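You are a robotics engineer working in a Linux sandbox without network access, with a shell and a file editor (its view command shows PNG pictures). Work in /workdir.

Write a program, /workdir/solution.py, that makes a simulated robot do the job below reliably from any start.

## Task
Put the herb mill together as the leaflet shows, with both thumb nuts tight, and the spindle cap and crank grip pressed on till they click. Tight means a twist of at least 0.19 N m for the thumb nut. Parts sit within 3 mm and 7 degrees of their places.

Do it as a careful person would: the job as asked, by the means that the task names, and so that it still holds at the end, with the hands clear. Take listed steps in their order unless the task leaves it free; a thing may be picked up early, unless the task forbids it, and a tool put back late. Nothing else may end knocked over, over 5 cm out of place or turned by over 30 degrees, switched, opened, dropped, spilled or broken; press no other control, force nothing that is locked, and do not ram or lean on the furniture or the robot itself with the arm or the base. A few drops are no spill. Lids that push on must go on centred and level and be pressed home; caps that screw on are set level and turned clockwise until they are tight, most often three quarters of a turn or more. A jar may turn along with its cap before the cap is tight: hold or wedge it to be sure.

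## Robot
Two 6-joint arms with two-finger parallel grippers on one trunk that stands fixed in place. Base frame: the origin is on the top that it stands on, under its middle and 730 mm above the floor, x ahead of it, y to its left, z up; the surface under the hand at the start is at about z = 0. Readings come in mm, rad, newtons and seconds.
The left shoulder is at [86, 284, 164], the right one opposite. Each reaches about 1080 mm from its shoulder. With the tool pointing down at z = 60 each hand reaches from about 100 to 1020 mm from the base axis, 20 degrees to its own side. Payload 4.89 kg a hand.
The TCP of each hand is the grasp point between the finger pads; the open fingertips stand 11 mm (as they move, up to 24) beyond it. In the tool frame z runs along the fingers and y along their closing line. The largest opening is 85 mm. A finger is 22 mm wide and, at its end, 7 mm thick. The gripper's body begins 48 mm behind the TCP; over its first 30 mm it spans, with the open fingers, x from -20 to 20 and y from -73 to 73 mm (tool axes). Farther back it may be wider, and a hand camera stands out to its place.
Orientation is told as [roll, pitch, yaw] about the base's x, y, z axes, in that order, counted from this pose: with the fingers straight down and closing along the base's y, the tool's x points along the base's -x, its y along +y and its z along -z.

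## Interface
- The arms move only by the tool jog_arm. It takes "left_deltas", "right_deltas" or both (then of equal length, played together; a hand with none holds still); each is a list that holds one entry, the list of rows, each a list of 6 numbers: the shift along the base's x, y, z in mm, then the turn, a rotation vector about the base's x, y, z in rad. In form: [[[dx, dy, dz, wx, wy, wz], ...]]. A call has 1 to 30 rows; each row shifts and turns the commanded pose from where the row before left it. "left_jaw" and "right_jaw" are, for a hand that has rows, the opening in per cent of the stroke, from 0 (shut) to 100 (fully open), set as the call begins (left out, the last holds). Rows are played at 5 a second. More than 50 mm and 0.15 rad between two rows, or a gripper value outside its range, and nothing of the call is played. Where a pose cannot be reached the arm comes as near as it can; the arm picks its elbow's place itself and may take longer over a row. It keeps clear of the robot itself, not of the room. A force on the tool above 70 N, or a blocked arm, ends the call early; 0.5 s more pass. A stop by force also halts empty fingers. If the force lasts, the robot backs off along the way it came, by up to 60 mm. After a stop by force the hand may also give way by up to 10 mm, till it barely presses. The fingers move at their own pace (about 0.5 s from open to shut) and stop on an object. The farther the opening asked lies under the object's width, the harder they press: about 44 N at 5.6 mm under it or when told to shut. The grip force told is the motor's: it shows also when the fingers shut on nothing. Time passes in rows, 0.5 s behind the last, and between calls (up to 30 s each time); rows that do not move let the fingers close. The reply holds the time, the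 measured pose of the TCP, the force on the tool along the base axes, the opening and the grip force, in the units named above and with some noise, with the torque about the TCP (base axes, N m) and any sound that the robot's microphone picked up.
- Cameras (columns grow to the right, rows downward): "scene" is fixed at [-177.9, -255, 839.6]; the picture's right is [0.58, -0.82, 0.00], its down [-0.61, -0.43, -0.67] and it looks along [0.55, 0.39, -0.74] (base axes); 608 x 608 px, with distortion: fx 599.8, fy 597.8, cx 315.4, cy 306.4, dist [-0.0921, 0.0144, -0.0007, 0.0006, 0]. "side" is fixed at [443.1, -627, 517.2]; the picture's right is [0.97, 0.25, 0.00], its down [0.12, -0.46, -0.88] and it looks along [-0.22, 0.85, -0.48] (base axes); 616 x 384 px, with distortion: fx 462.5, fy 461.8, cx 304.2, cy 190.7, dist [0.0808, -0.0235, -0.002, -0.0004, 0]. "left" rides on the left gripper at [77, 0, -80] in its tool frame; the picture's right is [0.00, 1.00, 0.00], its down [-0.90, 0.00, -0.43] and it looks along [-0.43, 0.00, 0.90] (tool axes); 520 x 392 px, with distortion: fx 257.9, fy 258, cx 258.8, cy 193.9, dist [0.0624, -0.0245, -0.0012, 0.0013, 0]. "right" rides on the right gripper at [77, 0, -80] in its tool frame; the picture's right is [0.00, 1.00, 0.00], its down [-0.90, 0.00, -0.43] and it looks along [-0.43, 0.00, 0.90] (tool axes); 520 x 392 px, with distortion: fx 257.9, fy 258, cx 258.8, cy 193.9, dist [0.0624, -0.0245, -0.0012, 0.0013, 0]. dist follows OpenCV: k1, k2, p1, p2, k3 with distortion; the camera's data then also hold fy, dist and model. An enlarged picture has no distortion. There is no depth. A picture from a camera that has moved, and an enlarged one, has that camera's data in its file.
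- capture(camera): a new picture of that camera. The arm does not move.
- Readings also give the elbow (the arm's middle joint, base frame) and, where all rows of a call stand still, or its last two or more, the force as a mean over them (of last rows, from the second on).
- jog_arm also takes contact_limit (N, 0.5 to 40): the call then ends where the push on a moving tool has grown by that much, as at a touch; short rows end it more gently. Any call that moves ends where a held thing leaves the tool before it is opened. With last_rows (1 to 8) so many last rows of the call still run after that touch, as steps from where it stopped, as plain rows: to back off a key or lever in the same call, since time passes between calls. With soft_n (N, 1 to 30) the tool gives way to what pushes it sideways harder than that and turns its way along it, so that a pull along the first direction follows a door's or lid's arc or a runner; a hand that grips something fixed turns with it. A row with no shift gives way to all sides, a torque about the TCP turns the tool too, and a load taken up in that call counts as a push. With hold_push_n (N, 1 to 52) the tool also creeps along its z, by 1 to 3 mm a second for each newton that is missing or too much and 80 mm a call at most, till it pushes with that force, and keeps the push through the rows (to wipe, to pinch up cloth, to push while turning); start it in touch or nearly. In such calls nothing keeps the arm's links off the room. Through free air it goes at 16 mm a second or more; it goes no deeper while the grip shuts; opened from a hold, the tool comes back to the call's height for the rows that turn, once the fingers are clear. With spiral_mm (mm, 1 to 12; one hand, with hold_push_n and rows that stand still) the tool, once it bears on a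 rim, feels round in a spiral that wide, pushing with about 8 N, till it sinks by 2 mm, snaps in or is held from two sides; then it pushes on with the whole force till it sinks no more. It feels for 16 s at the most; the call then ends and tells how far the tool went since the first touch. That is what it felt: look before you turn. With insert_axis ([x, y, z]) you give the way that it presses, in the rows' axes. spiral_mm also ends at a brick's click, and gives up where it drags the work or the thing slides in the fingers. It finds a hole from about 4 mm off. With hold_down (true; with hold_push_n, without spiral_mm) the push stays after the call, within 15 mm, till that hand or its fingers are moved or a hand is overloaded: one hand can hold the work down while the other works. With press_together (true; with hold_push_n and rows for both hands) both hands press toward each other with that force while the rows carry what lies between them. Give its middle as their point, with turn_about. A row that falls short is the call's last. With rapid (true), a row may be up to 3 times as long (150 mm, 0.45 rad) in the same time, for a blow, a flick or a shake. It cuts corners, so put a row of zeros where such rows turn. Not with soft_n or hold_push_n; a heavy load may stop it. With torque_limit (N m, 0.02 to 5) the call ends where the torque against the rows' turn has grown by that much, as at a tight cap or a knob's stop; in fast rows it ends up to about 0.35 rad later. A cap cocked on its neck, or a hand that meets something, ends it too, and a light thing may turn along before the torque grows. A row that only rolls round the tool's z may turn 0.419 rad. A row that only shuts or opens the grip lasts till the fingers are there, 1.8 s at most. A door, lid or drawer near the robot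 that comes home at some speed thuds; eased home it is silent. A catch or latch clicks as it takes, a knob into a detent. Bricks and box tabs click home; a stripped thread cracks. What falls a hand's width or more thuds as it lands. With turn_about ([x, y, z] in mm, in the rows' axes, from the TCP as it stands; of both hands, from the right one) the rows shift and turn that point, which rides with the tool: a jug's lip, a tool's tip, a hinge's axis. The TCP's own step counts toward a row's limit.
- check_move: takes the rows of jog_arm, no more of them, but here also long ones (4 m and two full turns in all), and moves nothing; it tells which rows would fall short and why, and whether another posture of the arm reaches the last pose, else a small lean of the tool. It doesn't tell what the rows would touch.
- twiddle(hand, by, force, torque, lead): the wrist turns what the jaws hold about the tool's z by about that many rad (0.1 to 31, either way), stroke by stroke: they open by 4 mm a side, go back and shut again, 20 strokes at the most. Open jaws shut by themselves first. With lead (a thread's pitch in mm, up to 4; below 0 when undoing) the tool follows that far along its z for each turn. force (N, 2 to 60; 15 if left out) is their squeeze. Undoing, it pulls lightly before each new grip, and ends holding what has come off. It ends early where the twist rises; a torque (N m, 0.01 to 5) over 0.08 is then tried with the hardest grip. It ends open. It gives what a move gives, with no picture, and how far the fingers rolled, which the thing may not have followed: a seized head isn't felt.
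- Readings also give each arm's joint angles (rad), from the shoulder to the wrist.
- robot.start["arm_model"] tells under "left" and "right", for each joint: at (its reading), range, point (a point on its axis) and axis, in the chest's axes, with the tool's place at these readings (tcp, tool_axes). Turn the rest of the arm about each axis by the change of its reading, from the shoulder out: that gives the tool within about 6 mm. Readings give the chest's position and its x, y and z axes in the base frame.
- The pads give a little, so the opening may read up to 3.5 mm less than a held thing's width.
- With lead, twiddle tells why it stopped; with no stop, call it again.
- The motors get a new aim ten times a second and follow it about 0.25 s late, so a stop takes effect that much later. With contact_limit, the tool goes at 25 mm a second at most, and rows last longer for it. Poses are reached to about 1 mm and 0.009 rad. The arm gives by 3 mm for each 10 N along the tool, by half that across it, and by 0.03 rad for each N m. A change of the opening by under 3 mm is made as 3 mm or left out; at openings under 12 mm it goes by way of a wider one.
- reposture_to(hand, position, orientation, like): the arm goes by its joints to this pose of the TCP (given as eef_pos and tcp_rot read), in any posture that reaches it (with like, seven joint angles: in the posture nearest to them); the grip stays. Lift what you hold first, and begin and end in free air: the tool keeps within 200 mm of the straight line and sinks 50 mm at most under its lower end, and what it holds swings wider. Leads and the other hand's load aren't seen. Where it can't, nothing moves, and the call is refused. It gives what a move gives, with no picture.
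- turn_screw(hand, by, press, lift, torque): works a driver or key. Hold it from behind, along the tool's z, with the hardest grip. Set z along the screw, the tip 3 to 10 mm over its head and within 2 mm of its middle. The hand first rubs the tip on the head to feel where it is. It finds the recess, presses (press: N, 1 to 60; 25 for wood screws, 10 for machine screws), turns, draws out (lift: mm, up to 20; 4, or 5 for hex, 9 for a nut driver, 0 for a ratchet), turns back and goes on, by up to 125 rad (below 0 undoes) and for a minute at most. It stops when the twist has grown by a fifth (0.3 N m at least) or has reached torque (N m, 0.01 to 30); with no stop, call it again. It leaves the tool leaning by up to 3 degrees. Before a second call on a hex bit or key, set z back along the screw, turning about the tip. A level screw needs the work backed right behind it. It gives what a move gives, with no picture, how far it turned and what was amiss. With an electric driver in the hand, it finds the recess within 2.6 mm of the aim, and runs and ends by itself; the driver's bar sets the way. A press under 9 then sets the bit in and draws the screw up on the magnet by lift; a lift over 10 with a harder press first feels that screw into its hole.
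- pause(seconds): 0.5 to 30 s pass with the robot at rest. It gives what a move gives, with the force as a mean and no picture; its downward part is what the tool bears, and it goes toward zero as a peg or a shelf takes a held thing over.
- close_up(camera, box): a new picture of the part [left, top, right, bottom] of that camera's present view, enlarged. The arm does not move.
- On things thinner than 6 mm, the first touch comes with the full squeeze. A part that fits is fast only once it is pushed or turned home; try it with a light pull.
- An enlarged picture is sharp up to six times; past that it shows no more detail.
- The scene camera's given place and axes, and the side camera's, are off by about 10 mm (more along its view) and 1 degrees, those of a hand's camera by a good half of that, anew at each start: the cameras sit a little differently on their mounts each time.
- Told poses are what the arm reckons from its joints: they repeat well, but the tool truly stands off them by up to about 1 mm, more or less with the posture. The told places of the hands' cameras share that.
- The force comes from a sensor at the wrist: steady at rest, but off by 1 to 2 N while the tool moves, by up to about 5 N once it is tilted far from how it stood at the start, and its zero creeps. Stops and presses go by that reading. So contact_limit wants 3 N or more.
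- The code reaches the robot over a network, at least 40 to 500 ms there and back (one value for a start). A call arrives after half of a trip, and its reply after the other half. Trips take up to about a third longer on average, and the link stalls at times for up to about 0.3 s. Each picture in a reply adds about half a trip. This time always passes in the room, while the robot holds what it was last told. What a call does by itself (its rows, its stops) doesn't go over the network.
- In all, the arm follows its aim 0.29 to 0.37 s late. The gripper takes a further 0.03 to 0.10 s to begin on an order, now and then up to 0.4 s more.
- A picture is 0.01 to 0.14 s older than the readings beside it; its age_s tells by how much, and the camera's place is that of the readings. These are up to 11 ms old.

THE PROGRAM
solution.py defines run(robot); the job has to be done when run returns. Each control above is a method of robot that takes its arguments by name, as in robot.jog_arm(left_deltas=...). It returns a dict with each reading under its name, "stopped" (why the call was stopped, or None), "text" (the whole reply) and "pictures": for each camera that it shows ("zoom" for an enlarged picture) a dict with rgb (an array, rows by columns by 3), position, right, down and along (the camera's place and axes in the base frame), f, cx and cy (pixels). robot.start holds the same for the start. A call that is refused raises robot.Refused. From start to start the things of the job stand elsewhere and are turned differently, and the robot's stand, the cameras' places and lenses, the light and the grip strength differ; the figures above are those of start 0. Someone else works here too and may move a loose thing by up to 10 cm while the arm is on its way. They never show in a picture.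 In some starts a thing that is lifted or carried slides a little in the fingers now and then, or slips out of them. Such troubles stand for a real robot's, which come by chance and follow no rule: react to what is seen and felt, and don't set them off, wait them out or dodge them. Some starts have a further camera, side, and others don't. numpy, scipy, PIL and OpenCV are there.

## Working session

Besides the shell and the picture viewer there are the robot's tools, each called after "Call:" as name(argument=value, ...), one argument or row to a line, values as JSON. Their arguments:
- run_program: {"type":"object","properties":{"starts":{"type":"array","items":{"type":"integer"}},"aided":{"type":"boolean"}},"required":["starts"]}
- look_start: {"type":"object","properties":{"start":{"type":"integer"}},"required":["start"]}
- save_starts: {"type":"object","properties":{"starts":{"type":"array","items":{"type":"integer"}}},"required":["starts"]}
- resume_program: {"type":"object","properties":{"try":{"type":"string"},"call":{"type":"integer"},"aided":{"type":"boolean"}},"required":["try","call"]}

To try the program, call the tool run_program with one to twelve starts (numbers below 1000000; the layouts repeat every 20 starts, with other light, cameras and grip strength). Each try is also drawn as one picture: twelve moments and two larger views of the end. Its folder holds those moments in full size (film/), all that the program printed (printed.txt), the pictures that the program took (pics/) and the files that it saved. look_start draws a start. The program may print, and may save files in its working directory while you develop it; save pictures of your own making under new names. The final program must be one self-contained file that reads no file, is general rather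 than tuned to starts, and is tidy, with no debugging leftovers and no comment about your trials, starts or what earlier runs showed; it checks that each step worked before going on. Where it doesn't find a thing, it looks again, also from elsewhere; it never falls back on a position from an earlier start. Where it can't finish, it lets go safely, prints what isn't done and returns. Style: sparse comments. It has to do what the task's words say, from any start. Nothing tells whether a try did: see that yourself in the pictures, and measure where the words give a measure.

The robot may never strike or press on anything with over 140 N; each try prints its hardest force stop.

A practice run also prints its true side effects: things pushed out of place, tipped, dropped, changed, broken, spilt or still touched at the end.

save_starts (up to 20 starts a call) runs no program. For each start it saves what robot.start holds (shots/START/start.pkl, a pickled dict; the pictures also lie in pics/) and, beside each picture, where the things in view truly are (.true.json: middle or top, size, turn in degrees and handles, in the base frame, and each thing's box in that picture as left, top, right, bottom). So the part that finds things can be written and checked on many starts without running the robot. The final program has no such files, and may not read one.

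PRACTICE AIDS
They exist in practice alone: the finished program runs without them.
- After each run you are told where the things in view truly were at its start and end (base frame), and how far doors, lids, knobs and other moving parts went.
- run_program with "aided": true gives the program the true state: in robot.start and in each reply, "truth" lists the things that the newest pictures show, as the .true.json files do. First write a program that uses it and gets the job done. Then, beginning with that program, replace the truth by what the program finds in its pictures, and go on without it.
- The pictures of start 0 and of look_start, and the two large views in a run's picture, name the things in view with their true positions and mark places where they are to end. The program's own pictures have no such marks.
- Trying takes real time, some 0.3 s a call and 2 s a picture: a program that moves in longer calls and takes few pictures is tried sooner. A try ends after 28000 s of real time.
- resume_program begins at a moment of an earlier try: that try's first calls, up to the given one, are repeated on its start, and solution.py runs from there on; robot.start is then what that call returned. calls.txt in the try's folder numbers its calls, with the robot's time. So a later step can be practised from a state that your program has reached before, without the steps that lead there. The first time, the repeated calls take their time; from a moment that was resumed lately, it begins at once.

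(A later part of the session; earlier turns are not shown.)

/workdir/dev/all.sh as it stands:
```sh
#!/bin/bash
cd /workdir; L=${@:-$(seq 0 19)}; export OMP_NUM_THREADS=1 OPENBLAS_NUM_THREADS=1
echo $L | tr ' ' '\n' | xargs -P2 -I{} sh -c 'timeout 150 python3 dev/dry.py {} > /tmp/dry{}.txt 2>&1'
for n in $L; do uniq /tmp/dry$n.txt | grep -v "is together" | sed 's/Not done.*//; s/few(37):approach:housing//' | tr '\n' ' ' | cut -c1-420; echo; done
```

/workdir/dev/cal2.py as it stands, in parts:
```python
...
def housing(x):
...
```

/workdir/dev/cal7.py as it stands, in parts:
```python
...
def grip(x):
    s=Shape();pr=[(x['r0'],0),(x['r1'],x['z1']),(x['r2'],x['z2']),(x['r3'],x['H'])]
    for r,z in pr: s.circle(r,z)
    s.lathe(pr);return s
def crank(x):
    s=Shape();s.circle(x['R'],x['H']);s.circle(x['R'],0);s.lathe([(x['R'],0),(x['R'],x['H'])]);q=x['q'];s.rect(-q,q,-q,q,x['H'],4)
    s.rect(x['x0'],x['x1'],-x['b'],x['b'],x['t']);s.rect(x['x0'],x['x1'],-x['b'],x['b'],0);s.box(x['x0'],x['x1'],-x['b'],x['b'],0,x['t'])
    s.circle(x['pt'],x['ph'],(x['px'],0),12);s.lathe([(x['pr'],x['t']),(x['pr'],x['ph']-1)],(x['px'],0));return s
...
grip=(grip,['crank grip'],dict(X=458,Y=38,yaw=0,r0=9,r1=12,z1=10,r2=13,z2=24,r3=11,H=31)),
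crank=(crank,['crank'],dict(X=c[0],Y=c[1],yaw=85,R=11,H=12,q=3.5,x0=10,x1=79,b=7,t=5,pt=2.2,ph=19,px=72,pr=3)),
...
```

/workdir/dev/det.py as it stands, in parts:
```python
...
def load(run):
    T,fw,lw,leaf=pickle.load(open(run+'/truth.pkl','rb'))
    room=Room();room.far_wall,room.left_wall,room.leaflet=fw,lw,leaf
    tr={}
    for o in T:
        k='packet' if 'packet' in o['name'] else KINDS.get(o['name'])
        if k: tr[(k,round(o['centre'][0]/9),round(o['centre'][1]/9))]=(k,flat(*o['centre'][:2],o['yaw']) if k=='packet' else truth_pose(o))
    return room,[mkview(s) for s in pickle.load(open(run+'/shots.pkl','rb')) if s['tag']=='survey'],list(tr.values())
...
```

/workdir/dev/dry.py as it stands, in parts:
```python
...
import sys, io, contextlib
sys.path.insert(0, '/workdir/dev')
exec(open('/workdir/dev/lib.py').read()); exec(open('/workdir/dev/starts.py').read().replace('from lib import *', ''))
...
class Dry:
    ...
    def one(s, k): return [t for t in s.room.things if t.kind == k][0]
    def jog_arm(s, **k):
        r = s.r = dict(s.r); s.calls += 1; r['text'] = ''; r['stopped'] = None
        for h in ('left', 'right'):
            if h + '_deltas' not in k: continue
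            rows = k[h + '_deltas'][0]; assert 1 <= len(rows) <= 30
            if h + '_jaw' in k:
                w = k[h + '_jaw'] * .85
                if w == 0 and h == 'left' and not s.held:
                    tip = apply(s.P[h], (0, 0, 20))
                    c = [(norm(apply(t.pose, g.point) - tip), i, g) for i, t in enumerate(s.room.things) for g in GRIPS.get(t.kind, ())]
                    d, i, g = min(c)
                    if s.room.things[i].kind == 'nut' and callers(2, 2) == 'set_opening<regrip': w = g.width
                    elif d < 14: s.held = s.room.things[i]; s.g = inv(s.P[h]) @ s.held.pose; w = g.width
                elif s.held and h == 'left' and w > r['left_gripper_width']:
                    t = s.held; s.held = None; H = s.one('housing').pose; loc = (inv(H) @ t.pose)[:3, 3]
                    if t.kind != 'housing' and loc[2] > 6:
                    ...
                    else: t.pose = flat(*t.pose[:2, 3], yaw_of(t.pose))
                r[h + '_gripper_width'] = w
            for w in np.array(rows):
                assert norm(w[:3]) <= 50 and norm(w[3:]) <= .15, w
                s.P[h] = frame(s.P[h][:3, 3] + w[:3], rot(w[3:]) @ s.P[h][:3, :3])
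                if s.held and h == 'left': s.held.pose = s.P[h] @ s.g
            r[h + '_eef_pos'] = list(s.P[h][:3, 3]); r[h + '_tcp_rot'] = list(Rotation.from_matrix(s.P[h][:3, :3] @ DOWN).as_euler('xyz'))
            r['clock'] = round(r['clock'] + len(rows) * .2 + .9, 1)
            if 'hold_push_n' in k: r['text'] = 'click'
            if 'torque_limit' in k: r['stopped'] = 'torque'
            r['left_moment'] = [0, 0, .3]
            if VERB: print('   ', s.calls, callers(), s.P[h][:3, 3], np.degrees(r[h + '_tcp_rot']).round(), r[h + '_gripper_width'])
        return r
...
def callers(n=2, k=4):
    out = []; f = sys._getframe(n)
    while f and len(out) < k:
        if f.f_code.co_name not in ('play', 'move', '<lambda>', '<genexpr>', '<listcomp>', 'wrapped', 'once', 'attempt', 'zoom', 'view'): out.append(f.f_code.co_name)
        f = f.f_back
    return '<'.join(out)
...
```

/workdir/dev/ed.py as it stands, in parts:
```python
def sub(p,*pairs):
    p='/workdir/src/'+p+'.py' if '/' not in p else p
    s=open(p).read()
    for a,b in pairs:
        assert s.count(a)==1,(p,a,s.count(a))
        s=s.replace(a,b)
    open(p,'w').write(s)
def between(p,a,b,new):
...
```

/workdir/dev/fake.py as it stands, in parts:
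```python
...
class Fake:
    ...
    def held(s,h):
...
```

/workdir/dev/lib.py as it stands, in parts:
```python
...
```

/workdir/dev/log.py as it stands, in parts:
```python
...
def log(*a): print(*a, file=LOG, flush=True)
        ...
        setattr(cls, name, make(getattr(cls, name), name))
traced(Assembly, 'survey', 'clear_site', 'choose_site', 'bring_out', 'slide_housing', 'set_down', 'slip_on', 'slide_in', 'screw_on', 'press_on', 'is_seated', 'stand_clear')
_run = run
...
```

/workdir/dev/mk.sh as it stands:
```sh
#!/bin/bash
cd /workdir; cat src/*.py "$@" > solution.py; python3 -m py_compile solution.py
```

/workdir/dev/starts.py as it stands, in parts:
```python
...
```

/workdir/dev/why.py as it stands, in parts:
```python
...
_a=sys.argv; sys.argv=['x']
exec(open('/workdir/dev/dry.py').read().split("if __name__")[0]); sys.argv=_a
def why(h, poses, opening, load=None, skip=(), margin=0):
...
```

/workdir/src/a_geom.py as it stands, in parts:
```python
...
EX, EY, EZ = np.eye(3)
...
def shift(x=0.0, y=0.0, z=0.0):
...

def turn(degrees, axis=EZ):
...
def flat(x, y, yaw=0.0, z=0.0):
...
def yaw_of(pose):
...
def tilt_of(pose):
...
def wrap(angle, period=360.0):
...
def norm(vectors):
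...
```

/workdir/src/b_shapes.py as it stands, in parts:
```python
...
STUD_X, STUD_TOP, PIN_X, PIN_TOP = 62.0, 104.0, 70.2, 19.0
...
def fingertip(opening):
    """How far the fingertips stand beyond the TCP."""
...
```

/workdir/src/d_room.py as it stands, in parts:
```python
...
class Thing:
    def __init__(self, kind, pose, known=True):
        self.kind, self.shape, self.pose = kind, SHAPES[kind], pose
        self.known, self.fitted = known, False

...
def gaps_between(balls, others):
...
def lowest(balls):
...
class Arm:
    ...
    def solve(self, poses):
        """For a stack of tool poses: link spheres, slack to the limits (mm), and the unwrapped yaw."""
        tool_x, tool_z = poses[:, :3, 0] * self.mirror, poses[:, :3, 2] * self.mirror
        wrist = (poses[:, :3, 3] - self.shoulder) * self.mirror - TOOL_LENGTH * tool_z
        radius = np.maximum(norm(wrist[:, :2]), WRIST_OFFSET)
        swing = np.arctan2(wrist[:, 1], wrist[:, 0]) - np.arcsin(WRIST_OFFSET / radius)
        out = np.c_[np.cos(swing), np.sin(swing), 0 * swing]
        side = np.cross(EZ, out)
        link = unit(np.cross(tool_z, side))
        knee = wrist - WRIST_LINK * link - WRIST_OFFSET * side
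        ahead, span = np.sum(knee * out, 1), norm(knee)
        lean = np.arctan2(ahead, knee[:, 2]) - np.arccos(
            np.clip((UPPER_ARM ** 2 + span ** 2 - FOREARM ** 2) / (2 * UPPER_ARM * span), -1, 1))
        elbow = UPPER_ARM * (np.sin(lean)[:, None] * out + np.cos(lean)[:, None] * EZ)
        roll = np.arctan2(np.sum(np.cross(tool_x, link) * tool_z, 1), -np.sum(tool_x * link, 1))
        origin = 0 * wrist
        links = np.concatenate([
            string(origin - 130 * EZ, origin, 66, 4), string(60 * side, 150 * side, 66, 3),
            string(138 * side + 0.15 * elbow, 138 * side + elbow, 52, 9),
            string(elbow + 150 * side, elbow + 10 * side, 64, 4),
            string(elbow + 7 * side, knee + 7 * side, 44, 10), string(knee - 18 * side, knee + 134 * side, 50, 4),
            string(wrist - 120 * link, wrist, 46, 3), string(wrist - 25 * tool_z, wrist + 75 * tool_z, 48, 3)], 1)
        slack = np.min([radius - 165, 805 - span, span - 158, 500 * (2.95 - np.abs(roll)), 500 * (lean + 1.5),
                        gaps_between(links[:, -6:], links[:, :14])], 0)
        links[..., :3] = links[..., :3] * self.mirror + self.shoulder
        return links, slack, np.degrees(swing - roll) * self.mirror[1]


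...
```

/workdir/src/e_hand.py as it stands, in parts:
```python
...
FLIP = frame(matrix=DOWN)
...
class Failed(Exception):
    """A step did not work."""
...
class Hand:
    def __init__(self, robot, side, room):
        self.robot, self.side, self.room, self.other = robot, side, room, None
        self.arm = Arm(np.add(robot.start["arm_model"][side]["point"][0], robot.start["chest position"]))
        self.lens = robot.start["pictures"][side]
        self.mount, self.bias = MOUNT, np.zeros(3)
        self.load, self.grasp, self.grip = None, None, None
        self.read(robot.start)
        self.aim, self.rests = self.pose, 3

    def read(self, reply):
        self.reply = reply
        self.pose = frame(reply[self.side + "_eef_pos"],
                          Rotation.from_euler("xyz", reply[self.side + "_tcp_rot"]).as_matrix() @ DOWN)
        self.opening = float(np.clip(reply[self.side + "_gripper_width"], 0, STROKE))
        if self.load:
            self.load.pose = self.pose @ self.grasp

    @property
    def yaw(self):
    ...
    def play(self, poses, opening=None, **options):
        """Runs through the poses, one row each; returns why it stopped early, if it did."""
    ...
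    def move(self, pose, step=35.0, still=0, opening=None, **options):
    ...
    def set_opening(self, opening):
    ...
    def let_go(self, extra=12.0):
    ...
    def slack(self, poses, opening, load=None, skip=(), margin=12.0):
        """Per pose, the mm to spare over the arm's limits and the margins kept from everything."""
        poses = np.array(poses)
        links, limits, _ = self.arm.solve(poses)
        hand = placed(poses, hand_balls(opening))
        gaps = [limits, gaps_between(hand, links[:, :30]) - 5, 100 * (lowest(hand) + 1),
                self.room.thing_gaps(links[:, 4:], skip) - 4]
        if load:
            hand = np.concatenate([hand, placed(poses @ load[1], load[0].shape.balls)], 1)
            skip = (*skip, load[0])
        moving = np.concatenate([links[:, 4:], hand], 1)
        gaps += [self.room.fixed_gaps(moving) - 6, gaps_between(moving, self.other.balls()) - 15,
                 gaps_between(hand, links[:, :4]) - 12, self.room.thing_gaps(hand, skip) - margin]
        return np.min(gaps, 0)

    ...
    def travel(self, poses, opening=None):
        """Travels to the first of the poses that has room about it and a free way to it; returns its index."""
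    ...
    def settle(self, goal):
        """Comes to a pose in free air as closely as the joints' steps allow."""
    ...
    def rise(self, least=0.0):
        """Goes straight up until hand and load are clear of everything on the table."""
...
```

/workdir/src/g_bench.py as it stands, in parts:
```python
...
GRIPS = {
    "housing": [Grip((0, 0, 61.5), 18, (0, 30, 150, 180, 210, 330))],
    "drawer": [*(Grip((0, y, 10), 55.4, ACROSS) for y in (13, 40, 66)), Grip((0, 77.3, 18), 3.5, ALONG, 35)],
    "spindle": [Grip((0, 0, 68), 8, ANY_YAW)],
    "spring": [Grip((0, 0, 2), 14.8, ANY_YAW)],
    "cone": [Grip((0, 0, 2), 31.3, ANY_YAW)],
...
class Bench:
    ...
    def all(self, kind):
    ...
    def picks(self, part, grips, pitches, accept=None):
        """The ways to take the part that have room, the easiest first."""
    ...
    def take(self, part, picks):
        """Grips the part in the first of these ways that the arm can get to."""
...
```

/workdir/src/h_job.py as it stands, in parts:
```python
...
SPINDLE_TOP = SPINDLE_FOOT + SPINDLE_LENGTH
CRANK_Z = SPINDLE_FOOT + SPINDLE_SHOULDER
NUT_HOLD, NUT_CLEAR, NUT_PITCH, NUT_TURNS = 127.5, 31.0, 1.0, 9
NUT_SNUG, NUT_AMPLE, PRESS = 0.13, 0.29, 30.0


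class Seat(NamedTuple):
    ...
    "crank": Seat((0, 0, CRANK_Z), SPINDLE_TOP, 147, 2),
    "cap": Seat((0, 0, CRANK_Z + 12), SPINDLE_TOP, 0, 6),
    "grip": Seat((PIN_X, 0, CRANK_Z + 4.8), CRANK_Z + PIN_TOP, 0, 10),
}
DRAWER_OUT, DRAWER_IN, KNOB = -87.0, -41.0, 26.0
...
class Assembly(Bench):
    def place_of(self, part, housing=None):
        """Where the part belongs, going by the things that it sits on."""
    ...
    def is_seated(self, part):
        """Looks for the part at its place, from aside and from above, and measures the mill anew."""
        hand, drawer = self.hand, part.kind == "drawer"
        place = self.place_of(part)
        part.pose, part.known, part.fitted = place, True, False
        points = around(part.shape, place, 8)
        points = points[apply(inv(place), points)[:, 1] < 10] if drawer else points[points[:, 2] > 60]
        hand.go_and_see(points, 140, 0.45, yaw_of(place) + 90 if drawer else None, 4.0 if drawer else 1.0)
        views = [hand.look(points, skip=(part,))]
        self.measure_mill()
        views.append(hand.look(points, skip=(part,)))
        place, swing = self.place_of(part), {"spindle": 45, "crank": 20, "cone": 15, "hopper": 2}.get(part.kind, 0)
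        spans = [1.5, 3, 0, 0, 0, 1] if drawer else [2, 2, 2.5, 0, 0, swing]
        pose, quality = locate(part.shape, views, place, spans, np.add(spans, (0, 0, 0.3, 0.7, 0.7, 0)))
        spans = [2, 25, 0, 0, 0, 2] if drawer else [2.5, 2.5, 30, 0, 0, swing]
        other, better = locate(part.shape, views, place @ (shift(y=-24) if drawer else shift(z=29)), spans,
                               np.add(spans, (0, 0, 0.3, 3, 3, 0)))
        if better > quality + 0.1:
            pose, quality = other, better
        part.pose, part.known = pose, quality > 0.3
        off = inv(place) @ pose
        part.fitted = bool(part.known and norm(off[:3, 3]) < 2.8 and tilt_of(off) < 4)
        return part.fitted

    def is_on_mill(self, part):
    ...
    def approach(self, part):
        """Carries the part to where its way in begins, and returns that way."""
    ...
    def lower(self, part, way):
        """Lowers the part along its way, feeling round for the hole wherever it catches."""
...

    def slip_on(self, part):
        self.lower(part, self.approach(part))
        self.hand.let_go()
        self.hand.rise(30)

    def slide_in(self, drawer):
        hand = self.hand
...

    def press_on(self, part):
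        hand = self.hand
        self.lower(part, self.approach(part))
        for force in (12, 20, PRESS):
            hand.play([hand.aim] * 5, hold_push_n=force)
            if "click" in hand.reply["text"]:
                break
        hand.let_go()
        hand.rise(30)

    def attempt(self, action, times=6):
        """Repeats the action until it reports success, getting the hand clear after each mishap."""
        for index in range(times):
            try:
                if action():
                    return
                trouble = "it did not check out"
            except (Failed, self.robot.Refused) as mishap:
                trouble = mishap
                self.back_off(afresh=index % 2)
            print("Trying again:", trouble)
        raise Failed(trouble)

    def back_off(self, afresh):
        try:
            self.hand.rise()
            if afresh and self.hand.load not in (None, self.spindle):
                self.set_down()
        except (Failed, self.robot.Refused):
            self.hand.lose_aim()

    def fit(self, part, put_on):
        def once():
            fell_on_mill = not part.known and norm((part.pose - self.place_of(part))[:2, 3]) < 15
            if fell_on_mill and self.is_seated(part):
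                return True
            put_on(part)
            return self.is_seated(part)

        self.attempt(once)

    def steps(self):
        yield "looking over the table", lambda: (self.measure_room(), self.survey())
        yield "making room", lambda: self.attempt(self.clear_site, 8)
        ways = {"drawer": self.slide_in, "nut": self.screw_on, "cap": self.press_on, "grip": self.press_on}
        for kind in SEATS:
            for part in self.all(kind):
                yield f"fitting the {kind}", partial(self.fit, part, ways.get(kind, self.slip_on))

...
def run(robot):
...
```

```bash
cd /workdir && cat > /tmp/e.py <<'EOF'
import sys
sys.path.insert(0,'/workdir/dev'); from ed import *
sub('d_room', ("""        slack = np.min([radius - 165, 805 - span, span - 158, 500 * (2.95 - np.abs(roll)), 500 * (lean + 1.5),
                        gaps_between(links[:, -6:], links[:, :14])], 0)
""", """        slack = np.min([radius - 165, 805 - span, span - 158, 500 * (2.95 - np.abs(roll)), 500 * (lean + 1.5),
                        300 * (norm(np.cross(tool_z, side)) - 0.35), gaps_between(links[:, -6:], links[:, :14])], 0)
"""))
sub('e_hand', ("""        gaps = [limits, gaps_between(hand, links[:, :30]) - 5, 100 * (lowest(hand) + 1),
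""", """        gaps = [limits, gaps_between(hand, links[:, :30]) - 5, 100 * (lowest(hand) + 1), lowest(links[:, 16:]) - 8,
"""),
("""        self.load, self.grasp, self.grip = None, None, None
""", """        self.load, self.grasp, self.grip, self.snapped = None, None, None, False
"""),
("""        if self.load:
            self.load.pose = self.pose @ self.grasp

""", """        self.snapped |= "snap" in reply["text"]
        if self.load:
            self.load.pose = self.pose @ self.grasp

"""))
sub('d_room', ("self.known, self.fitted = known, False", "self.known, self.fitted, self.fast = known, False, False"))
sub('h_job',
("""NUT_SNUG, NUT_AMPLE, PRESS = 0.13, 0.29, 30.0
""", """NUT_SNUG, NUT_AMPLE = 0.13, 0.29
PINCH_Z, PINCH_WIDE, PINCH_NARROW, PINCH_HOME = 152.0, 50.0, 43.0, 36.8
"""),
("""    "cap": Seat((0, 0, CRANK_Z + 12), SPINDLE_TOP, 0, 6),
    "grip": Seat((PIN_X, 0, CRANK_Z + 4.8), CRANK_Z + PIN_TOP, 0, 10),
""", """    "grip": Seat((PIN_X, 0, CRANK_Z + 2), CRANK_Z + PIN_TOP, 0, 5),
    "cap": Seat((0, 0, CRANK_Z + 12), SPINDLE_TOP, 0, 6),
"""),
("""        part.fitted = bool(part.known and norm(off[:3, 3]) < 2.8 and tilt_of(off) < 4)
""", """        play = 2.0 * (part.kind == "grip")
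        part.fitted = bool(part.known and norm(off[:3, 3]) < 2.8 + play and tilt_of(off) < 4.5 + play)
"""),
("""    def slip_on(self, part):
        self.lower(part, self.approach(part))
        self.hand.let_go()
        self.hand.rise(30)
""", """    def slip_on(self, part):
        if not part.fitted:
            self.lower(part, self.approach(part))
            self.hand.let_go()
            self.hand.rise(30)
"""),
("""            fell_on_mill = not part.known and norm((part.pose - self.place_of(part))[:2, 3]) < 15
            if fell_on_mill and self.is_seated(part):
                return True
            put_on(part)
""", """            if not part.known and norm((part.pose - self.place_of(part))[:2, 3]) < 15:
                self.is_seated(part)
            put_on(part)
"""),
('"cap": self.press_on, "grip": self.press_on}', '"grip": self.pinch_on, "cap": self.press_on}'))
between('h_job', "    def press_on(self, part):", "    def attempt(", '''    def press_on(self, part):
        hand, hand.snapped = self.hand, False
        if not self.is_on_mill(part):
            self.lower(part, self.approach(part))
        elif part.fast:
            return
        else:
            self.take(part, self.picks(part, GRIPS[part.kind], (0,)))
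        for force in (12, 18, 24, 30):
            if not hand.snapped:
                hand.play([hand.aim] * 5, hold_push_n=force)
        part.fast = hand.snapped
        hand.let_go()
        hand.rise(30)
        if not part.fast:
            raise Failed(f"the {part.kind} did not click")

    def pinches(self, grip):
        """Poses of a hand on its side that have one fingertip under the crank's end and one over its grip."""
        hand, found = self.hand, []
        for lean, heading, way in product((90, 84, 78), range(-120, 121, 10), (-1, 1)):
            pose = flat(*grip.pose[:2, 3], yaw_of(self.crank.pose) + heading + 90 * way, PINCH_Z)
            pose = pose @ turn(way * lean, EX) @ FLIP @ shift(z=7 - fingertip(PINCH_NARROW))
            close = (grip, self.crank, *self.all("nut"))
            room = min(hand.slack([pose, pose @ shift(z=-20)], PINCH_WIDE, skip=close, margin=3).min(),
                       hand.slack([pose @ shift(z=-45)], PINCH_WIDE, margin=5)[0])
            if room > 0:
                found.append((-lean - min(room, 8) + abs(heading) / 60, pose))
        return [pose for _, pose in sorted(found, key=lambda entry: entry[0])]

    def pinch_on(self, grip):
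        """The crank gives way under a push from above, so the fingers press grip and crank together."""
        hand, hand.snapped = self.hand, False
        if not self.is_on_mill(grip):
            self.slip_on(grip)
            if not self.is_seated(grip) and not self.is_on_mill(grip):
                raise Failed("the grip did not stay on its pin")
        if grip.fast:
            return
        pinches = self.pinches(grip)
        try:
            pinch = pinches[hand.travel([pose @ shift(z=-45) for pose in pinches], PINCH_WIDE)]
        except NoWay:
            return self.press_on(grip)
        outside = hand.aim
        hand.settle(outside)
        if not hand.move(pinch @ shift(z=-10), 5.0, contact_limit=5):
            hand.set_opening(PINCH_NARROW)
            hand.move(pinch, 3.0, contact_limit=8)
        if norm((hand.pose - pinch)[:3, 3]) < 4:
            hand.play([hand.aim] * 6, 0)
            grip.fast = hand.snapped or PINCH_HOME - 4 < hand.opening < PINCH_HOME
            hand.set_opening(PINCH_NARROW + 2)
        hand.move(outside, 6.0, still=1)
        if not grip.fast:
            raise Failed("the grip did not click")

''')
sub('../dev/dry', ("""            if 'hold_push_n' in k: r['text'] = 'click'
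""", """            if 'hold_push_n' in k or callers(2, 1) == 'pinch_on' and k.get('left_jaw') == 0:
                r['text'] = 'heard: snap'
                if callers(2, 1) == 'pinch_on':
                    t = s.P[h][:3, 2]; s.notes.append(f"PINCH lean{tilt_of(s.P[h] @ FLIP):.0f} head{wrap(np.degrees(np.arctan2(-t[1], -t[0])) - yaw_of(s.one('crank').pose)):.0f}")
                elif s.held and s.held.kind == 'grip': s.notes.append('NOPINCH')
"""), ("if w == 0 and h == 'left' and not s.held:", "if callers(2, 1) == 'pinch_on' and w == 0: w = 35.5\n                elif w == 0 and h == 'left' and not s.held:"))
sub('../dev/log', ("'press_on',", "'press_on', 'pinch_on',"))
EOF
cat dev/ed.py; python3 /tmp/e.py && timeout 300 python3 dev/dry.py 6
```

```text
def sub(p,*pairs):
    p='/workdir/src/'+p+'.py' if '/' not in p else p
    s=open(p).read()
    for a,b in pairs:
        assert s.count(a)==1,(p,a,s.count(a))
        s=s.replace(a,b)
    open(p,'w').write(s)
def between(p,a,b,new):
    p='/workdir/src/'+p+'.py' if '/' not in p else p
    s=open(p).read(); i=s.index(a); j=s.index(b,i) if b else len(s)
    open(p,'w').write(s[:i]+new+s[j:])Traceback (most recent call last):
  File "/tmp/e.py", line 114, in <module>
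    sub('../dev/dry', ("""            if 'hold_push_n' in k: r['text'] = 'click'
    ~~~^^^^^^^^^^^^^^^^^^^^^^^^^^^^^^^^^^^^^^^^^^^^^^^^^^^^^^^^^^^^^^^^^^^^^^^^^
    """, """            if 'hold_push_n' in k or callers(2, 1) == 'pinch_on' and k.get('left_jaw') == 0:
    ^^^^^^^^^^^^^^^^^^^^^^^^^^^^^^^^^^^^^^^^^^^^^^^^^^^^^^^^^^^^^^^^^^^^^^^^^^^^^^^^^^^^^^^^^^^^^^^^^^^^
    ...<3 lines>...
                    elif s.held and s.held.kind == 'grip': s.notes.append('NOPINCH')
                    ^^^^^^^^^^^^^^^^^^^^^^^^^^^^^^^^^^^^^^^^^^^^^^^^^^^^^^^^^^^^^^^^
    """), ("if w == 0 and h == 'left' and not s.held:", "if callers(2, 1) == 'pinch_on' and w == 0: w = 35.5\n                elif w == 0 and h == 'left' and not s.held:"))
    ^^^^^^^^^^^^^^^^^^^^^^^^^^^^^^^^^^^^^^^^^^^^^^^^^^^^^^^^^^^^^^^^^^^^^^^^^^^^^^^^^^^^^^^^^^^^^^^^^^^^^^^^^^^^^^^^^^^^^^^^^^^^^^^^^^^^^^^^^^^^^^^^^^^^^^^^^^^^^^^^^^^^^^^^
  File "/workdir/dev/ed.py", line 3, in sub
    s=open(p).read()
      ~~~~^^^
FileNotFoundError: [Errno 2] No such file or directory: '../dev/dry'
```

```bash
cd /workdir && cat > /tmp/e.py <<'EOF'
import sys
sys.path.insert(0,'/workdir/dev'); from ed import *
sub('/workdir/dev/dry.py', ("""            if 'hold_push_n' in k: r['text'] = 'click'
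""", """            if 'hold_push_n' in k or callers(2, 1) == 'pinch_on' and k.get('left_jaw') == 0:
                r['text'] = 'heard: snap'
                if callers(2, 1) == 'pinch_on':
                    t = s.P[h][:3, 2]; s.notes.append(f"PINCH lean{tilt_of(s.P[h] @ FLIP):.0f} head{wrap(np.degrees(np.arctan2(-t[1], -t[0])) - yaw_of(s.one('crank').pose)):.0f}")
                elif s.held and s.held.kind == 'grip': s.notes.append('NOPINCH')
"""), ("if w == 0 and h == 'left' and not s.held:", "if callers(2, 1) == 'pinch_on' and w == 0: w = 35.5\n                elif w == 0 and h == 'left' and not s.held:"))
sub('/workdir/dev/log.py', ("'press_on',", "'press_on', 'pinch_on',"))
EOF
python3 /tmp/e.py && dev/all.sh
```

```text
--- 0 The nut took a twist of 0.30 N m.    clock 533 calls 250 cpu 14 site[ 4. 36.  0.] out:ring>230,200 out:nut>350,-40 pitch:cone:25 out:cone>290,260 NOPINCH 

--- 1 The nut took a twist of 0.30 N m.    clock 521 calls 242 cpu 13 pitch:ring:35 out:ring>260,200 pitch:drawer:15 out:drawer>290,320 pitch:cone:15 out:cone>500,350 PINCH lean90 head60 

--- 2 The nut took a twist of 0.30 N m.    clock 572 calls 254 cpu 13 site[ 27. -27.   0.] out:drawer>350,380 pitch:cap:25 out:cap>230,-100 pitch:spring:25 out:spring>440,350 PINCH lean90 head-90 

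--- 3 The nut took a twist of 0.30 N m.    clock 564 calls 260 cpu 19 site[ 56. 115.  24.] pitch:drawer:35 out:drawer>200,-100 out:nut>380,-40 pitch:nut:25 out:nut>320,380 pitch:cone:45 out:cone>470,-130 pitch:housing:15 PINCH lean90 head-0 

--- 4 The nut took a twist of 0.30 N m.    clock 630 calls 282 cpu 18 site[ 0. 24.  0.] out:crank>200,80 pitch:drawer:35 out:drawer>230,20 pitch:cone:25 out:cone>200,140 out:cap>320,110 pitch:spring:15 out:spring>410,110 pitch:grip:15 out:grip>200,-130 NOPINCH 

--- 5 The nut took a twist of 0.30 N m.    clock 503 calls 231 cpu 11 pitch:drawer:35 out:drawer>260,230 pitch:nut:25 out:nut>320,380 PINCH lean90 head-0 

--- 6 The nut took a twist of 0.30 N m.    clock 512 calls 232 cpu 12 pitch:ring:15 out:ring>260,-70 out:cone>320,20 PINCH lean90 head0 

--- 7 The nut took a twist of 0.30 N m.    clock 541 calls 251 cpu 14 pitch:ring:25 out:ring>320,260 pitch:drawer:15 out:drawer>260,200 pitch:cone:45 out:cone>470,20 pitch:spring:15 out:spring>320,350 PINCH lean90 head-0 

--- 8 The nut took a twist of 0.30 N m.    clock 529 calls 250 cpu 13 pitch:ring:15 out:ring>440,290 pitch:drawer:15 out:drawer>260,230 out:nut>260,110 out:cone>230,20 PINCH lean84 head-20 

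--- 9 The nut took a twist of 0.30 N m.    clock 519 calls 241 cpu 12 pitch:ring:25 out:ring>470,350 pitch:drawer:25 out:drawer>230,-40 pitch:spring:15 out:spring>440,230 PINCH lean90 head100 

--- 10 The nut took a twist of 0.30 N m.    clock 505 calls 240 cpu 14 pitch:drawer:25 out:drawer>470,350 pitch:nut:15 out:nut>290,260 pitch:cone:25 out:cone>200,80 PINCH lean90 head-50 

--- 11 The nut took a twist of 0.30 N m.    clock 581 calls 270 cpu 17 pitch:ring:15 out:ring>380,350 out:crank>200,50 pitch:drawer:15 out:drawer>260,260 out:cap>320,-70 pitch:spring:25 out:spring>200,110 pitch:grip:25 out:grip>200,-130 PINCH lean90 head-70 

--- 12 The nut took a twist of 0.30 N m.    clock 507 calls 240 cpu 13 pitch:ring:25 out:ring>320,260 pitch:drawer:35 out:drawer>320,380 pitch:spring:25 out:spring>500,350 PINCH lean90 head-0 

--- 13 The nut took a twist of 0.30 N m.    clock 548 calls 252 cpu 16 site[-67. 132.   0.] pitch:ring:35 out:ring>320,170 pitch:drawer:25 out:drawer>290,260 pitch:cone:35 out:cone>410,200 pitch:housing:25 PINCH lean78 head-120 

--- 14 The nut took a twist of 0.30 N m.    clock 562 calls 254 cpu 14 out:hopper>380,-100 pitch:drawer:25 out:drawer>320,230 pitch:cone:25 out:cone>200,50 pitch:spring:25 out:spring>260,-10 PINCH lean90 head-110 

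--- 15 The nut took a twist of 0.30 N m.    clock 494 calls 231 cpu 11 pitch:ring:15 out:ring>260,200 out:spring>350,170 PINCH lean90 head80 

--- 16 The nut took a twist of 0.30 N m.    clock 516 calls 234 cpu 12 pitch:ring:15 out:ring>290,320 out:crank>290,-70 PINCH lean90 head0 

--- 17 The nut took a twist of 0.30 N m.    clock 557 calls 252 cpu 15 out:drawer>380,20 pitch:nut:15 out:nut>230,-130 pitch:cone:35 out:cone>500,-130 pitch:spring:15 out:spring>320,380 PINCH lean90 head-0 

--- 18 The nut took a twist of 0.30 N m.    clock 600 calls 272 cpu 19 out:ring>350,200 pitch:drawer:15 out:drawer>290,-70 out:nut>200,-100 out:cone>470,110 pitch:spring:15 out:spring>470,-40 pitch:spindle:15 PINCH lean90 head-40 

--- 19 The nut took a twist of 0.30 N m.    clock 517 calls 232 cpu 12 out:ring>410,290 out:cone>350,80 PINCH lean90 head-10 
```

```bash
cd /workdir && cat > /tmp/w.py <<'EOF'
import sys
src=open('/workdir/dev/why.py').read().split('_travel=Hand.travel')[0]
exec(src)
def pinches(self, grip):
    h=self.hand; print('housing', self.housing.pose[:3,3], yaw_of(self.housing.pose), 'shoulder', h.arm.shoulder, 'walls', self.room.left_wall, self.room.far_wall, 'leaf', self.room.leaflet[:2,3])
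    for lean in (90,78):
      for way in (-1,1):
        P=[]
        for heading in range(-130,131,20):
            pose = flat(*grip.pose[:2, 3], yaw_of(self.crank.pose) + heading + 90 * way, PINCH_Z)
            P.append(pose @ turn(way * lean, EX) @ FLIP @ shift(z=7 - fingertip(PINCH_NARROW)))
        P=np.array(P)
        print(lean, way, why(h,P,50,skip=(grip,self.crank,*self.all('nut')),margin=3)); print('     ', why(h,P@shift(z=-45),50,margin=5)); print('     ', h.slack(P@shift(z=-45),50,margin=5).round())
    raise SystemExit
Assembly.pinches=pinches
for n in sys.argv[1:]:
    R=Dry(int(n)); print('---',n)
    try: run(R)
    except SystemExit: pass
EOF
python3 /tmp/w.py 0 4 13
```

```text
--- 0
The nut took a twist of 0.30 N m.
The nut took a twist of 0.30 N m.
housing [366.59 120.48   0.  ] 96.99999999999997 shoulder [ 60.1 420.1 163.9] walls 594.0 716.5145451125646 leaf [517.51 170.67]
90 -1 fixed-44 fixed-75 fixed-78 fixed-52 fixed2 wall-31 wall-40 wall-13 lim-64 lim-1393 lim-48 self-55 lim-71 lim-39
      fixed-76 fixed-113 fixed-116 fixed-86 wall-20 wall-68 wall-74 wall-31 lim-95 lim-1400 lim-69 self-56 lim-99 lim-10
      [  -76.  -113.  -116.   -86.   -20.   -68.   -74.   -31.   -95. -1400.   -69.   -56.   -99.   -10.]
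90 1 fixed-44 fixed-75 fixed-78 fixed-52 fixed2 wall-31 wall-40 wall-13 lim-64 lim-1393 lim-48 self-44 lim-71 lim-39
      fixed-76 fixed-113 fixed-116 fixed-86 wall-20 wall-68 wall-74 wall-31 lim-95 lim-1400 lim-69 self-56 lim-99 lim-10
      [  -76.  -113.  -116.   -86.   -20.   -68.   -74.   -31.   -95. -1400.   -69.   -56.   -99.   -10.]
78 -1 fixed-9 fixed-40 fixed-43 fixed-17 things14 wall-16 wall-18 self12 fixed-58 lim-784 lim-79 self-18 lim-32 lim-18
      fixed-36 fixed-72 fixed-75 fixed-46 wall-10 wall-51 wall-51 self-26 lim-69 lim-863 lim-93 self-23 lim-93 lim4
      [ -36.  -72.  -75.  -46.  -10.  -51.  -51.  -26.  -69. -863.  -93.  -23.  -93.    4.]
78 1 fixed-9 fixed-40 fixed-43 fixed-17 things14 wall-16 wall-18 things15 fixed-58 lim-784 lim-79 self-11 lim-32 lim-18
      fixed-36 fixed-72 fixed-75 fixed-46 wall-10 wall-51 wall-51 self-2 lim-69 lim-863 lim-93 self-18 lim-43 lim4
      [ -36.  -72.  -75.  -46.  -10.  -51.  -51.   -2.  -69. -863.  -93.  -18.  -43.    4.]
--- 4
The nut took a twist of 0.30 N m.
The nut took a twist of 0.30 N m.
housing [333.5 254.    0. ] 89.99999999999999 shoulder [ 59.9 420.1 164. ] walls 694.0 680.5581760196764 leaf [481.56 284.67]
90 -1 fixed-30 fixed-74 fixed-92 fixed-80 fixed-39 wall-32 wall-40 self-19 self-67 lim-100 lim-102 lim-1396 self-78 lim-74
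      fixed-58 fixed-110 fixed-130 fixed-117 fixed-37 wall-67 wall-77 wall-38 self-75 lim-100 wall-201 lim-1396 self-61 lim-81
      [  -58.  -110.  -130.  -117.   -37.   -67.   -77.   -38.   -75.  -100.  -201. -1396.   -61.   -81.]
90 1 fixed-30 fixed-74 fixed-92 fixed-80 fixed-39 wall-32 wall-40 wall-8 self-69 lim-100 lim-102 lim-1396 self-78 lim-74
      fixed-58 fixed-110 fixed-130 fixed-117 fixed-37 wall-67 wall-77 wall-38 self-78 lim-100 wall-201 lim-1396 self-61 lim-81
      [  -58.  -110.  -130.  -117.   -37.   -67.   -77.   -38.   -78.  -100.  -201. -1396.   -61.   -81.]
78 -1 things1 fixed-39 fixed-56 fixed-45 fixed-6 wall-14 wall-18 self-19 self-66 self-83 lim-264 lim-1142 lim-65 lim-33
      fixed-19 fixed-69 fixed-89 fixed-76 fixed-16 wall-48 wall-53 wall-11 self-67 lim-62 wall-173 lim-1084 self-58 lim-41
      [  -19.   -69.   -89.   -76.   -16.   -48.   -53.   -11.   -67.   -62.  -173. -1084.   -58.   -41.]
78 1 things1 fixed-39 fixed-56 fixed-45 fixed-6 wall-14 wall-18 self12 self-65 self-83 lim-264 lim-1142 lim-65 lim-33
      fixed-19 fixed-69 fixed-89 fixed-76 fixed-16 wall-48 wall-53 wall-11 self-71 lim-62 wall-173 lim-1084 lim-57 lim-41
      [  -19.   -69.   -89.   -76.   -16.   -48.   -53.   -11.   -71.   -62.  -173. -1084.   -57.   -41.]
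--- 13
The nut took a twist of 0.30 N m.
The nut took a twist of 0.30 N m.
housing [175.19 -28.18   0.  ] 167.00000000000003 shoulder [ 60.  420.1 163.8] walls 544.0 734.5 leaf [535.5 109. ]
90 -1 things-2 lim-44 lim-66 lim-40 fixed-14 fixed-54 self-57 lim-68 fixed-48 fixed-14 other-52 other-89 other-117 other-32
      things7 lim6 lim-48 lim-1392 lim-39 self-51 lim-70 fixed-73 fixed-28 other-15 other-96 other-93 other-114 other-32
      [    7.     6.   -48. -1392.   -39.   -51.   -70.   -73.   -28.   -15.   -96.   -93.  -114.   -32.]
90 1 things-2 lim-44 lim-66 lim-40 lim-11 self-27 self-49 lim-68 fixed-50 fixed-46 other-52 other-89 other-117 other-32
      things7 lim6 lim-48 lim-1392 lim-39 self-41 lim-70 fixed-73 fixed-28 other-15 other-96 other-93 other-114 other-32
      [    7.     6.   -48. -1392.   -39.   -41.   -70.   -73.   -28.   -15.   -96.   -93.  -114.   -32.]
78 -1 things1 lim-23 lim-68 lim-66 lim-21 fixed-46 fixed-38 fixed-70 fixed-50 fixed-11 other-38 other-72 other-86 other-22
      things8 lim14 lim-45 lim-800 lim-62 fixed-22 lim-31 fixed-56 fixed-34 other-17 other-75 other-107 other-86 other-23
      [   8.   14.  -45. -800.  -62.  -22.  -31.  -56.  -34.  -17.  -75. -107.  -86.  -23.]
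78 1 things1 lim-23 lim-68 lim-66 lim-21 fixed-21 fixed-55 fixed-70 fixed-44 fixed-43 other-38 other-72 other-86 other-22
      things8 lim14 lim-45 lim-800 lim-62 self-2 fixed-38 fixed-56 fixed-26 other-17 other-75 other-107 other-86 other-23
      [   8.   14.  -45. -800.  -62.   -2.  -38.  -56.  -26.  -17.  -75. -107.  -86.  -23.]
```

```bash
cd /workdir && dev/mk.sh dev/log.py && wc -l solution.py
```

```text
1763 solution.py
```

Call:
run_program(
  starts=[6,0],
  aided=true,
)

```text
start 6: the program ran to its end; ended at 986 s after 600 calls; force stops 0; side effects: none; picture: runs/028_start6/film.png
truly, at the start (base frame, mm): mill housing middle [343.0, 179.0, 52.0], turned -94.0 degrees; catch drawer middle [387.0, 441.0, 19.0], turned 18.0 degrees; spindle middle [364.0, 327.0, 59.0], turned -62.0 degrees; burr spring middle [233.0, 117.0, 6.0], turned -133.0 degrees; cone burr middle [236.0, 213.0, 10.0], turned 178.0 degrees; ring burr middle [130.0, 154.0, 15.0], turned 84.0 degrees; hopper middle [409.0, -2.0, 21.0], turned -88.0 degrees; crank middle [132.0, -25.0, 10.0], turned -116.0 degrees; thumb nut middle [463.0, 187.0, 11.0], turned 20.0 degrees; thumb nut middle [204.0, -3.0, 11.0], turned -53.0 degrees; spindle cap middle [255.0, 14.0, 8.0], turned 52.0 degrees; crank grip middle [501.0, -159.0, 16.0], turned 109.0 degrees; cornflower tea packet middle [460.0, -222.0, 10.0], turned -90.0 degrees; leaflet middle [619.0, 168.0, 133.0], turned -87.0 degrees; marigold tea packet middle [360.0, -222.0, 10.0], turned -90.0 degrees; spindle stand middle [364.0, 327.0, 15.0], turned -62.0 degrees
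truly, at the end (base frame, mm): mill housing middle [344.0, 179.0, 52.0], turned -94.0 degrees; catch drawer middle [338.0, 179.0, 29.0], turned -94.0 degrees; spindle middle [356.0, 177.0, 103.0], turned -94.0 degrees; burr spring middle [356.0, 178.0, 72.0], turned -146.0 degrees; cone burr middle [356.0, 178.0, 88.0], turned -177.0 degrees; ring burr middle [356.0, 179.0, 75.0], turned 76.0 degrees; hopper middle [357.0, 178.0, 111.0], turned -94.0 degrees; crank middle [354.0, 143.0, 144.0], turned -94.0 degrees; thumb nut middle [361.0, 240.0, 105.0], turned -26.0 degrees; thumb nut middle [352.0, 116.0, 105.0], turned -129.0 degrees; spindle cap middle [356.0, 176.0, 156.0], turned 49.0 degrees; crank grip middle [351.0, 106.0, 153.0], turned 103.0 degrees; cream mailer back wall middle [412.0, -490.0, 2.0], turned to -0.0 degrees (shut 90.0, open 0.0); cream mailer middle [327.0, -490.0, 2.0], turned -90.0 degrees; cream mailer left back ear middle [411.0, -375.0, 2.0], turned to 0.0 degrees (shut 90.0, open 0.0); cream mailer lid middle [496.0, -490.0, 2.0], turned to -0.0 degrees (shut 90.0, open 0.0)
truly, parts that move: cream mailer back wall turns from 90 (shut) to 0 (open) degrees: -0 at the start, -0 to -0 on the way, -0 at the end; cream mailer left back ear turns from 90 (shut) to 0 (open) degrees: 0 at the start, 0 to 0 on the way, 0 at the end; cream mailer lid turns from 90 (shut) to 0 (open) degrees: -0 at the start, -0 to -0 on the way, -0 at the end; cream mailer left inner wall turns from 90 (shut) to 0 (open) degrees: 0 at the start, 0 to 0 on the way, 0 at the end; cream mailer left lid wing turns from 90 (shut) to 0 (open) degrees: 0 at the start, 0 to 0 on the way, 0 at the end
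The nut took a twist of 0.24 N m.
The nut took a twist of 0.22 N m.
The herb mill is together.

start 0: the program ran to its end; ended at 994 s after 602 calls; force stops 0; side effects: none; picture: runs/028_start0/film.png
truly, at the start (base frame, mm): mill housing middle [415.0, 122.0, 52.0], turned 97.0 degrees; catch drawer middle [384.0, 435.0, 19.0], turned -140.0 degrees; spindle middle [361.0, 318.0, 59.0], turned -70.0 degrees; burr spring middle [189.0, 124.0, 6.0], turned -82.0 degrees; cone burr middle [192.0, 310.0, 10.0], turned -35.0 degrees; ring burr middle [286.0, 198.0, 15.0], turned -81.0 degrees; hopper middle [459.0, -94.0, 21.0], turned -87.0 degrees; crank middle [254.0, -58.0, 10.0], turned -81.0 degrees; thumb nut middle [222.0, 39.0, 11.0], turned -29.0 degrees; thumb nut middle [327.0, -8.0, 11.0], turned 119.0 degrees; spindle cap middle [184.0, -60.0, 8.0], turned 179.0 degrees; crank grip middle [243.0, -139.0, 16.0], turned 57.0 degrees; leaflet middle [613.0, 169.0, 133.0], turned -91.0 degrees; spindle stand middle [361.0, 318.0, 15.0], turned -70.0 degrees; cornflower tea packet middle [460.0, -222.0, 10.0], turned -90.0 degrees; marigold tea packet middle [360.0, -222.0, 10.0], turned -90.0 degrees
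truly, at the end (base frame, mm): mill housing middle [381.0, 122.0, 52.0], turned 97.0 degrees; catch drawer middle [386.0, 122.0, 29.0], turned 97.0 degrees; spindle middle [368.0, 120.0, 103.0], turned -80.0 degrees; burr spring middle [368.0, 120.0, 72.0], turned -70.0 degrees; cone burr middle [368.0, 120.0, 88.0], turned -47.0 degrees; ring burr middle [368.0, 121.0, 75.0], turned -72.0 degrees; hopper middle [367.0, 120.0, 111.0], turned -83.0 degrees; crank middle [361.0, 155.0, 144.0], turned 100.0 degrees; thumb nut middle [361.0, 182.0, 105.0], turned -94.0 degrees; thumb nut middle [376.0, 59.0, 105.0], turned 41.0 degrees; spindle cap middle [367.0, 121.0, 156.0], turned -174.0 degrees; crank grip middle [354.0, 190.0, 153.0], turned 53.0 degrees; cream mailer back wall middle [413.0, -490.0, 2.0], turned to -0.0 degrees (shut 90.0, open 0.0); cream mailer middle [327.0, -490.0, 2.0], turned -90.0 degrees; cream mailer left back ear middle [411.0, -375.0, 2.0], turned to 0.0 degrees (shut 90.0, open 0.0); cream mailer lid middle [496.0, -490.0, 2.0], turned to -0.0 degrees (shut 90.0, open 0.0)
truly, parts that move: cream mailer back wall turns from 90 (shut) to 0 (open) degrees: -0 at the start, -0 to -0 on the way, -0 at the end; cream mailer lid turns from 90 (shut) to 0 (open) degrees: -0 at the start, -0 to -0 on the way, -0 at the end; cream mailer left back ear turns from 90 (shut) to 0 (open) degrees: 0 at the start, 0 to 0 on the way, 0 at the end; cream mailer left front ear turns from 90 (shut) to 0 (open) degrees: -0 at the start, -0 to -0 on the way, -0 at the end; cream mailer left outer wall turns from 90 (shut) to 0 (open) degrees: -0 at the start, -0 to -0 on the way, -0 at the end
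The nut took a twist of 0.37 N m.
The nut took a twist of 0.32 N m.
The herb mill is together.
```

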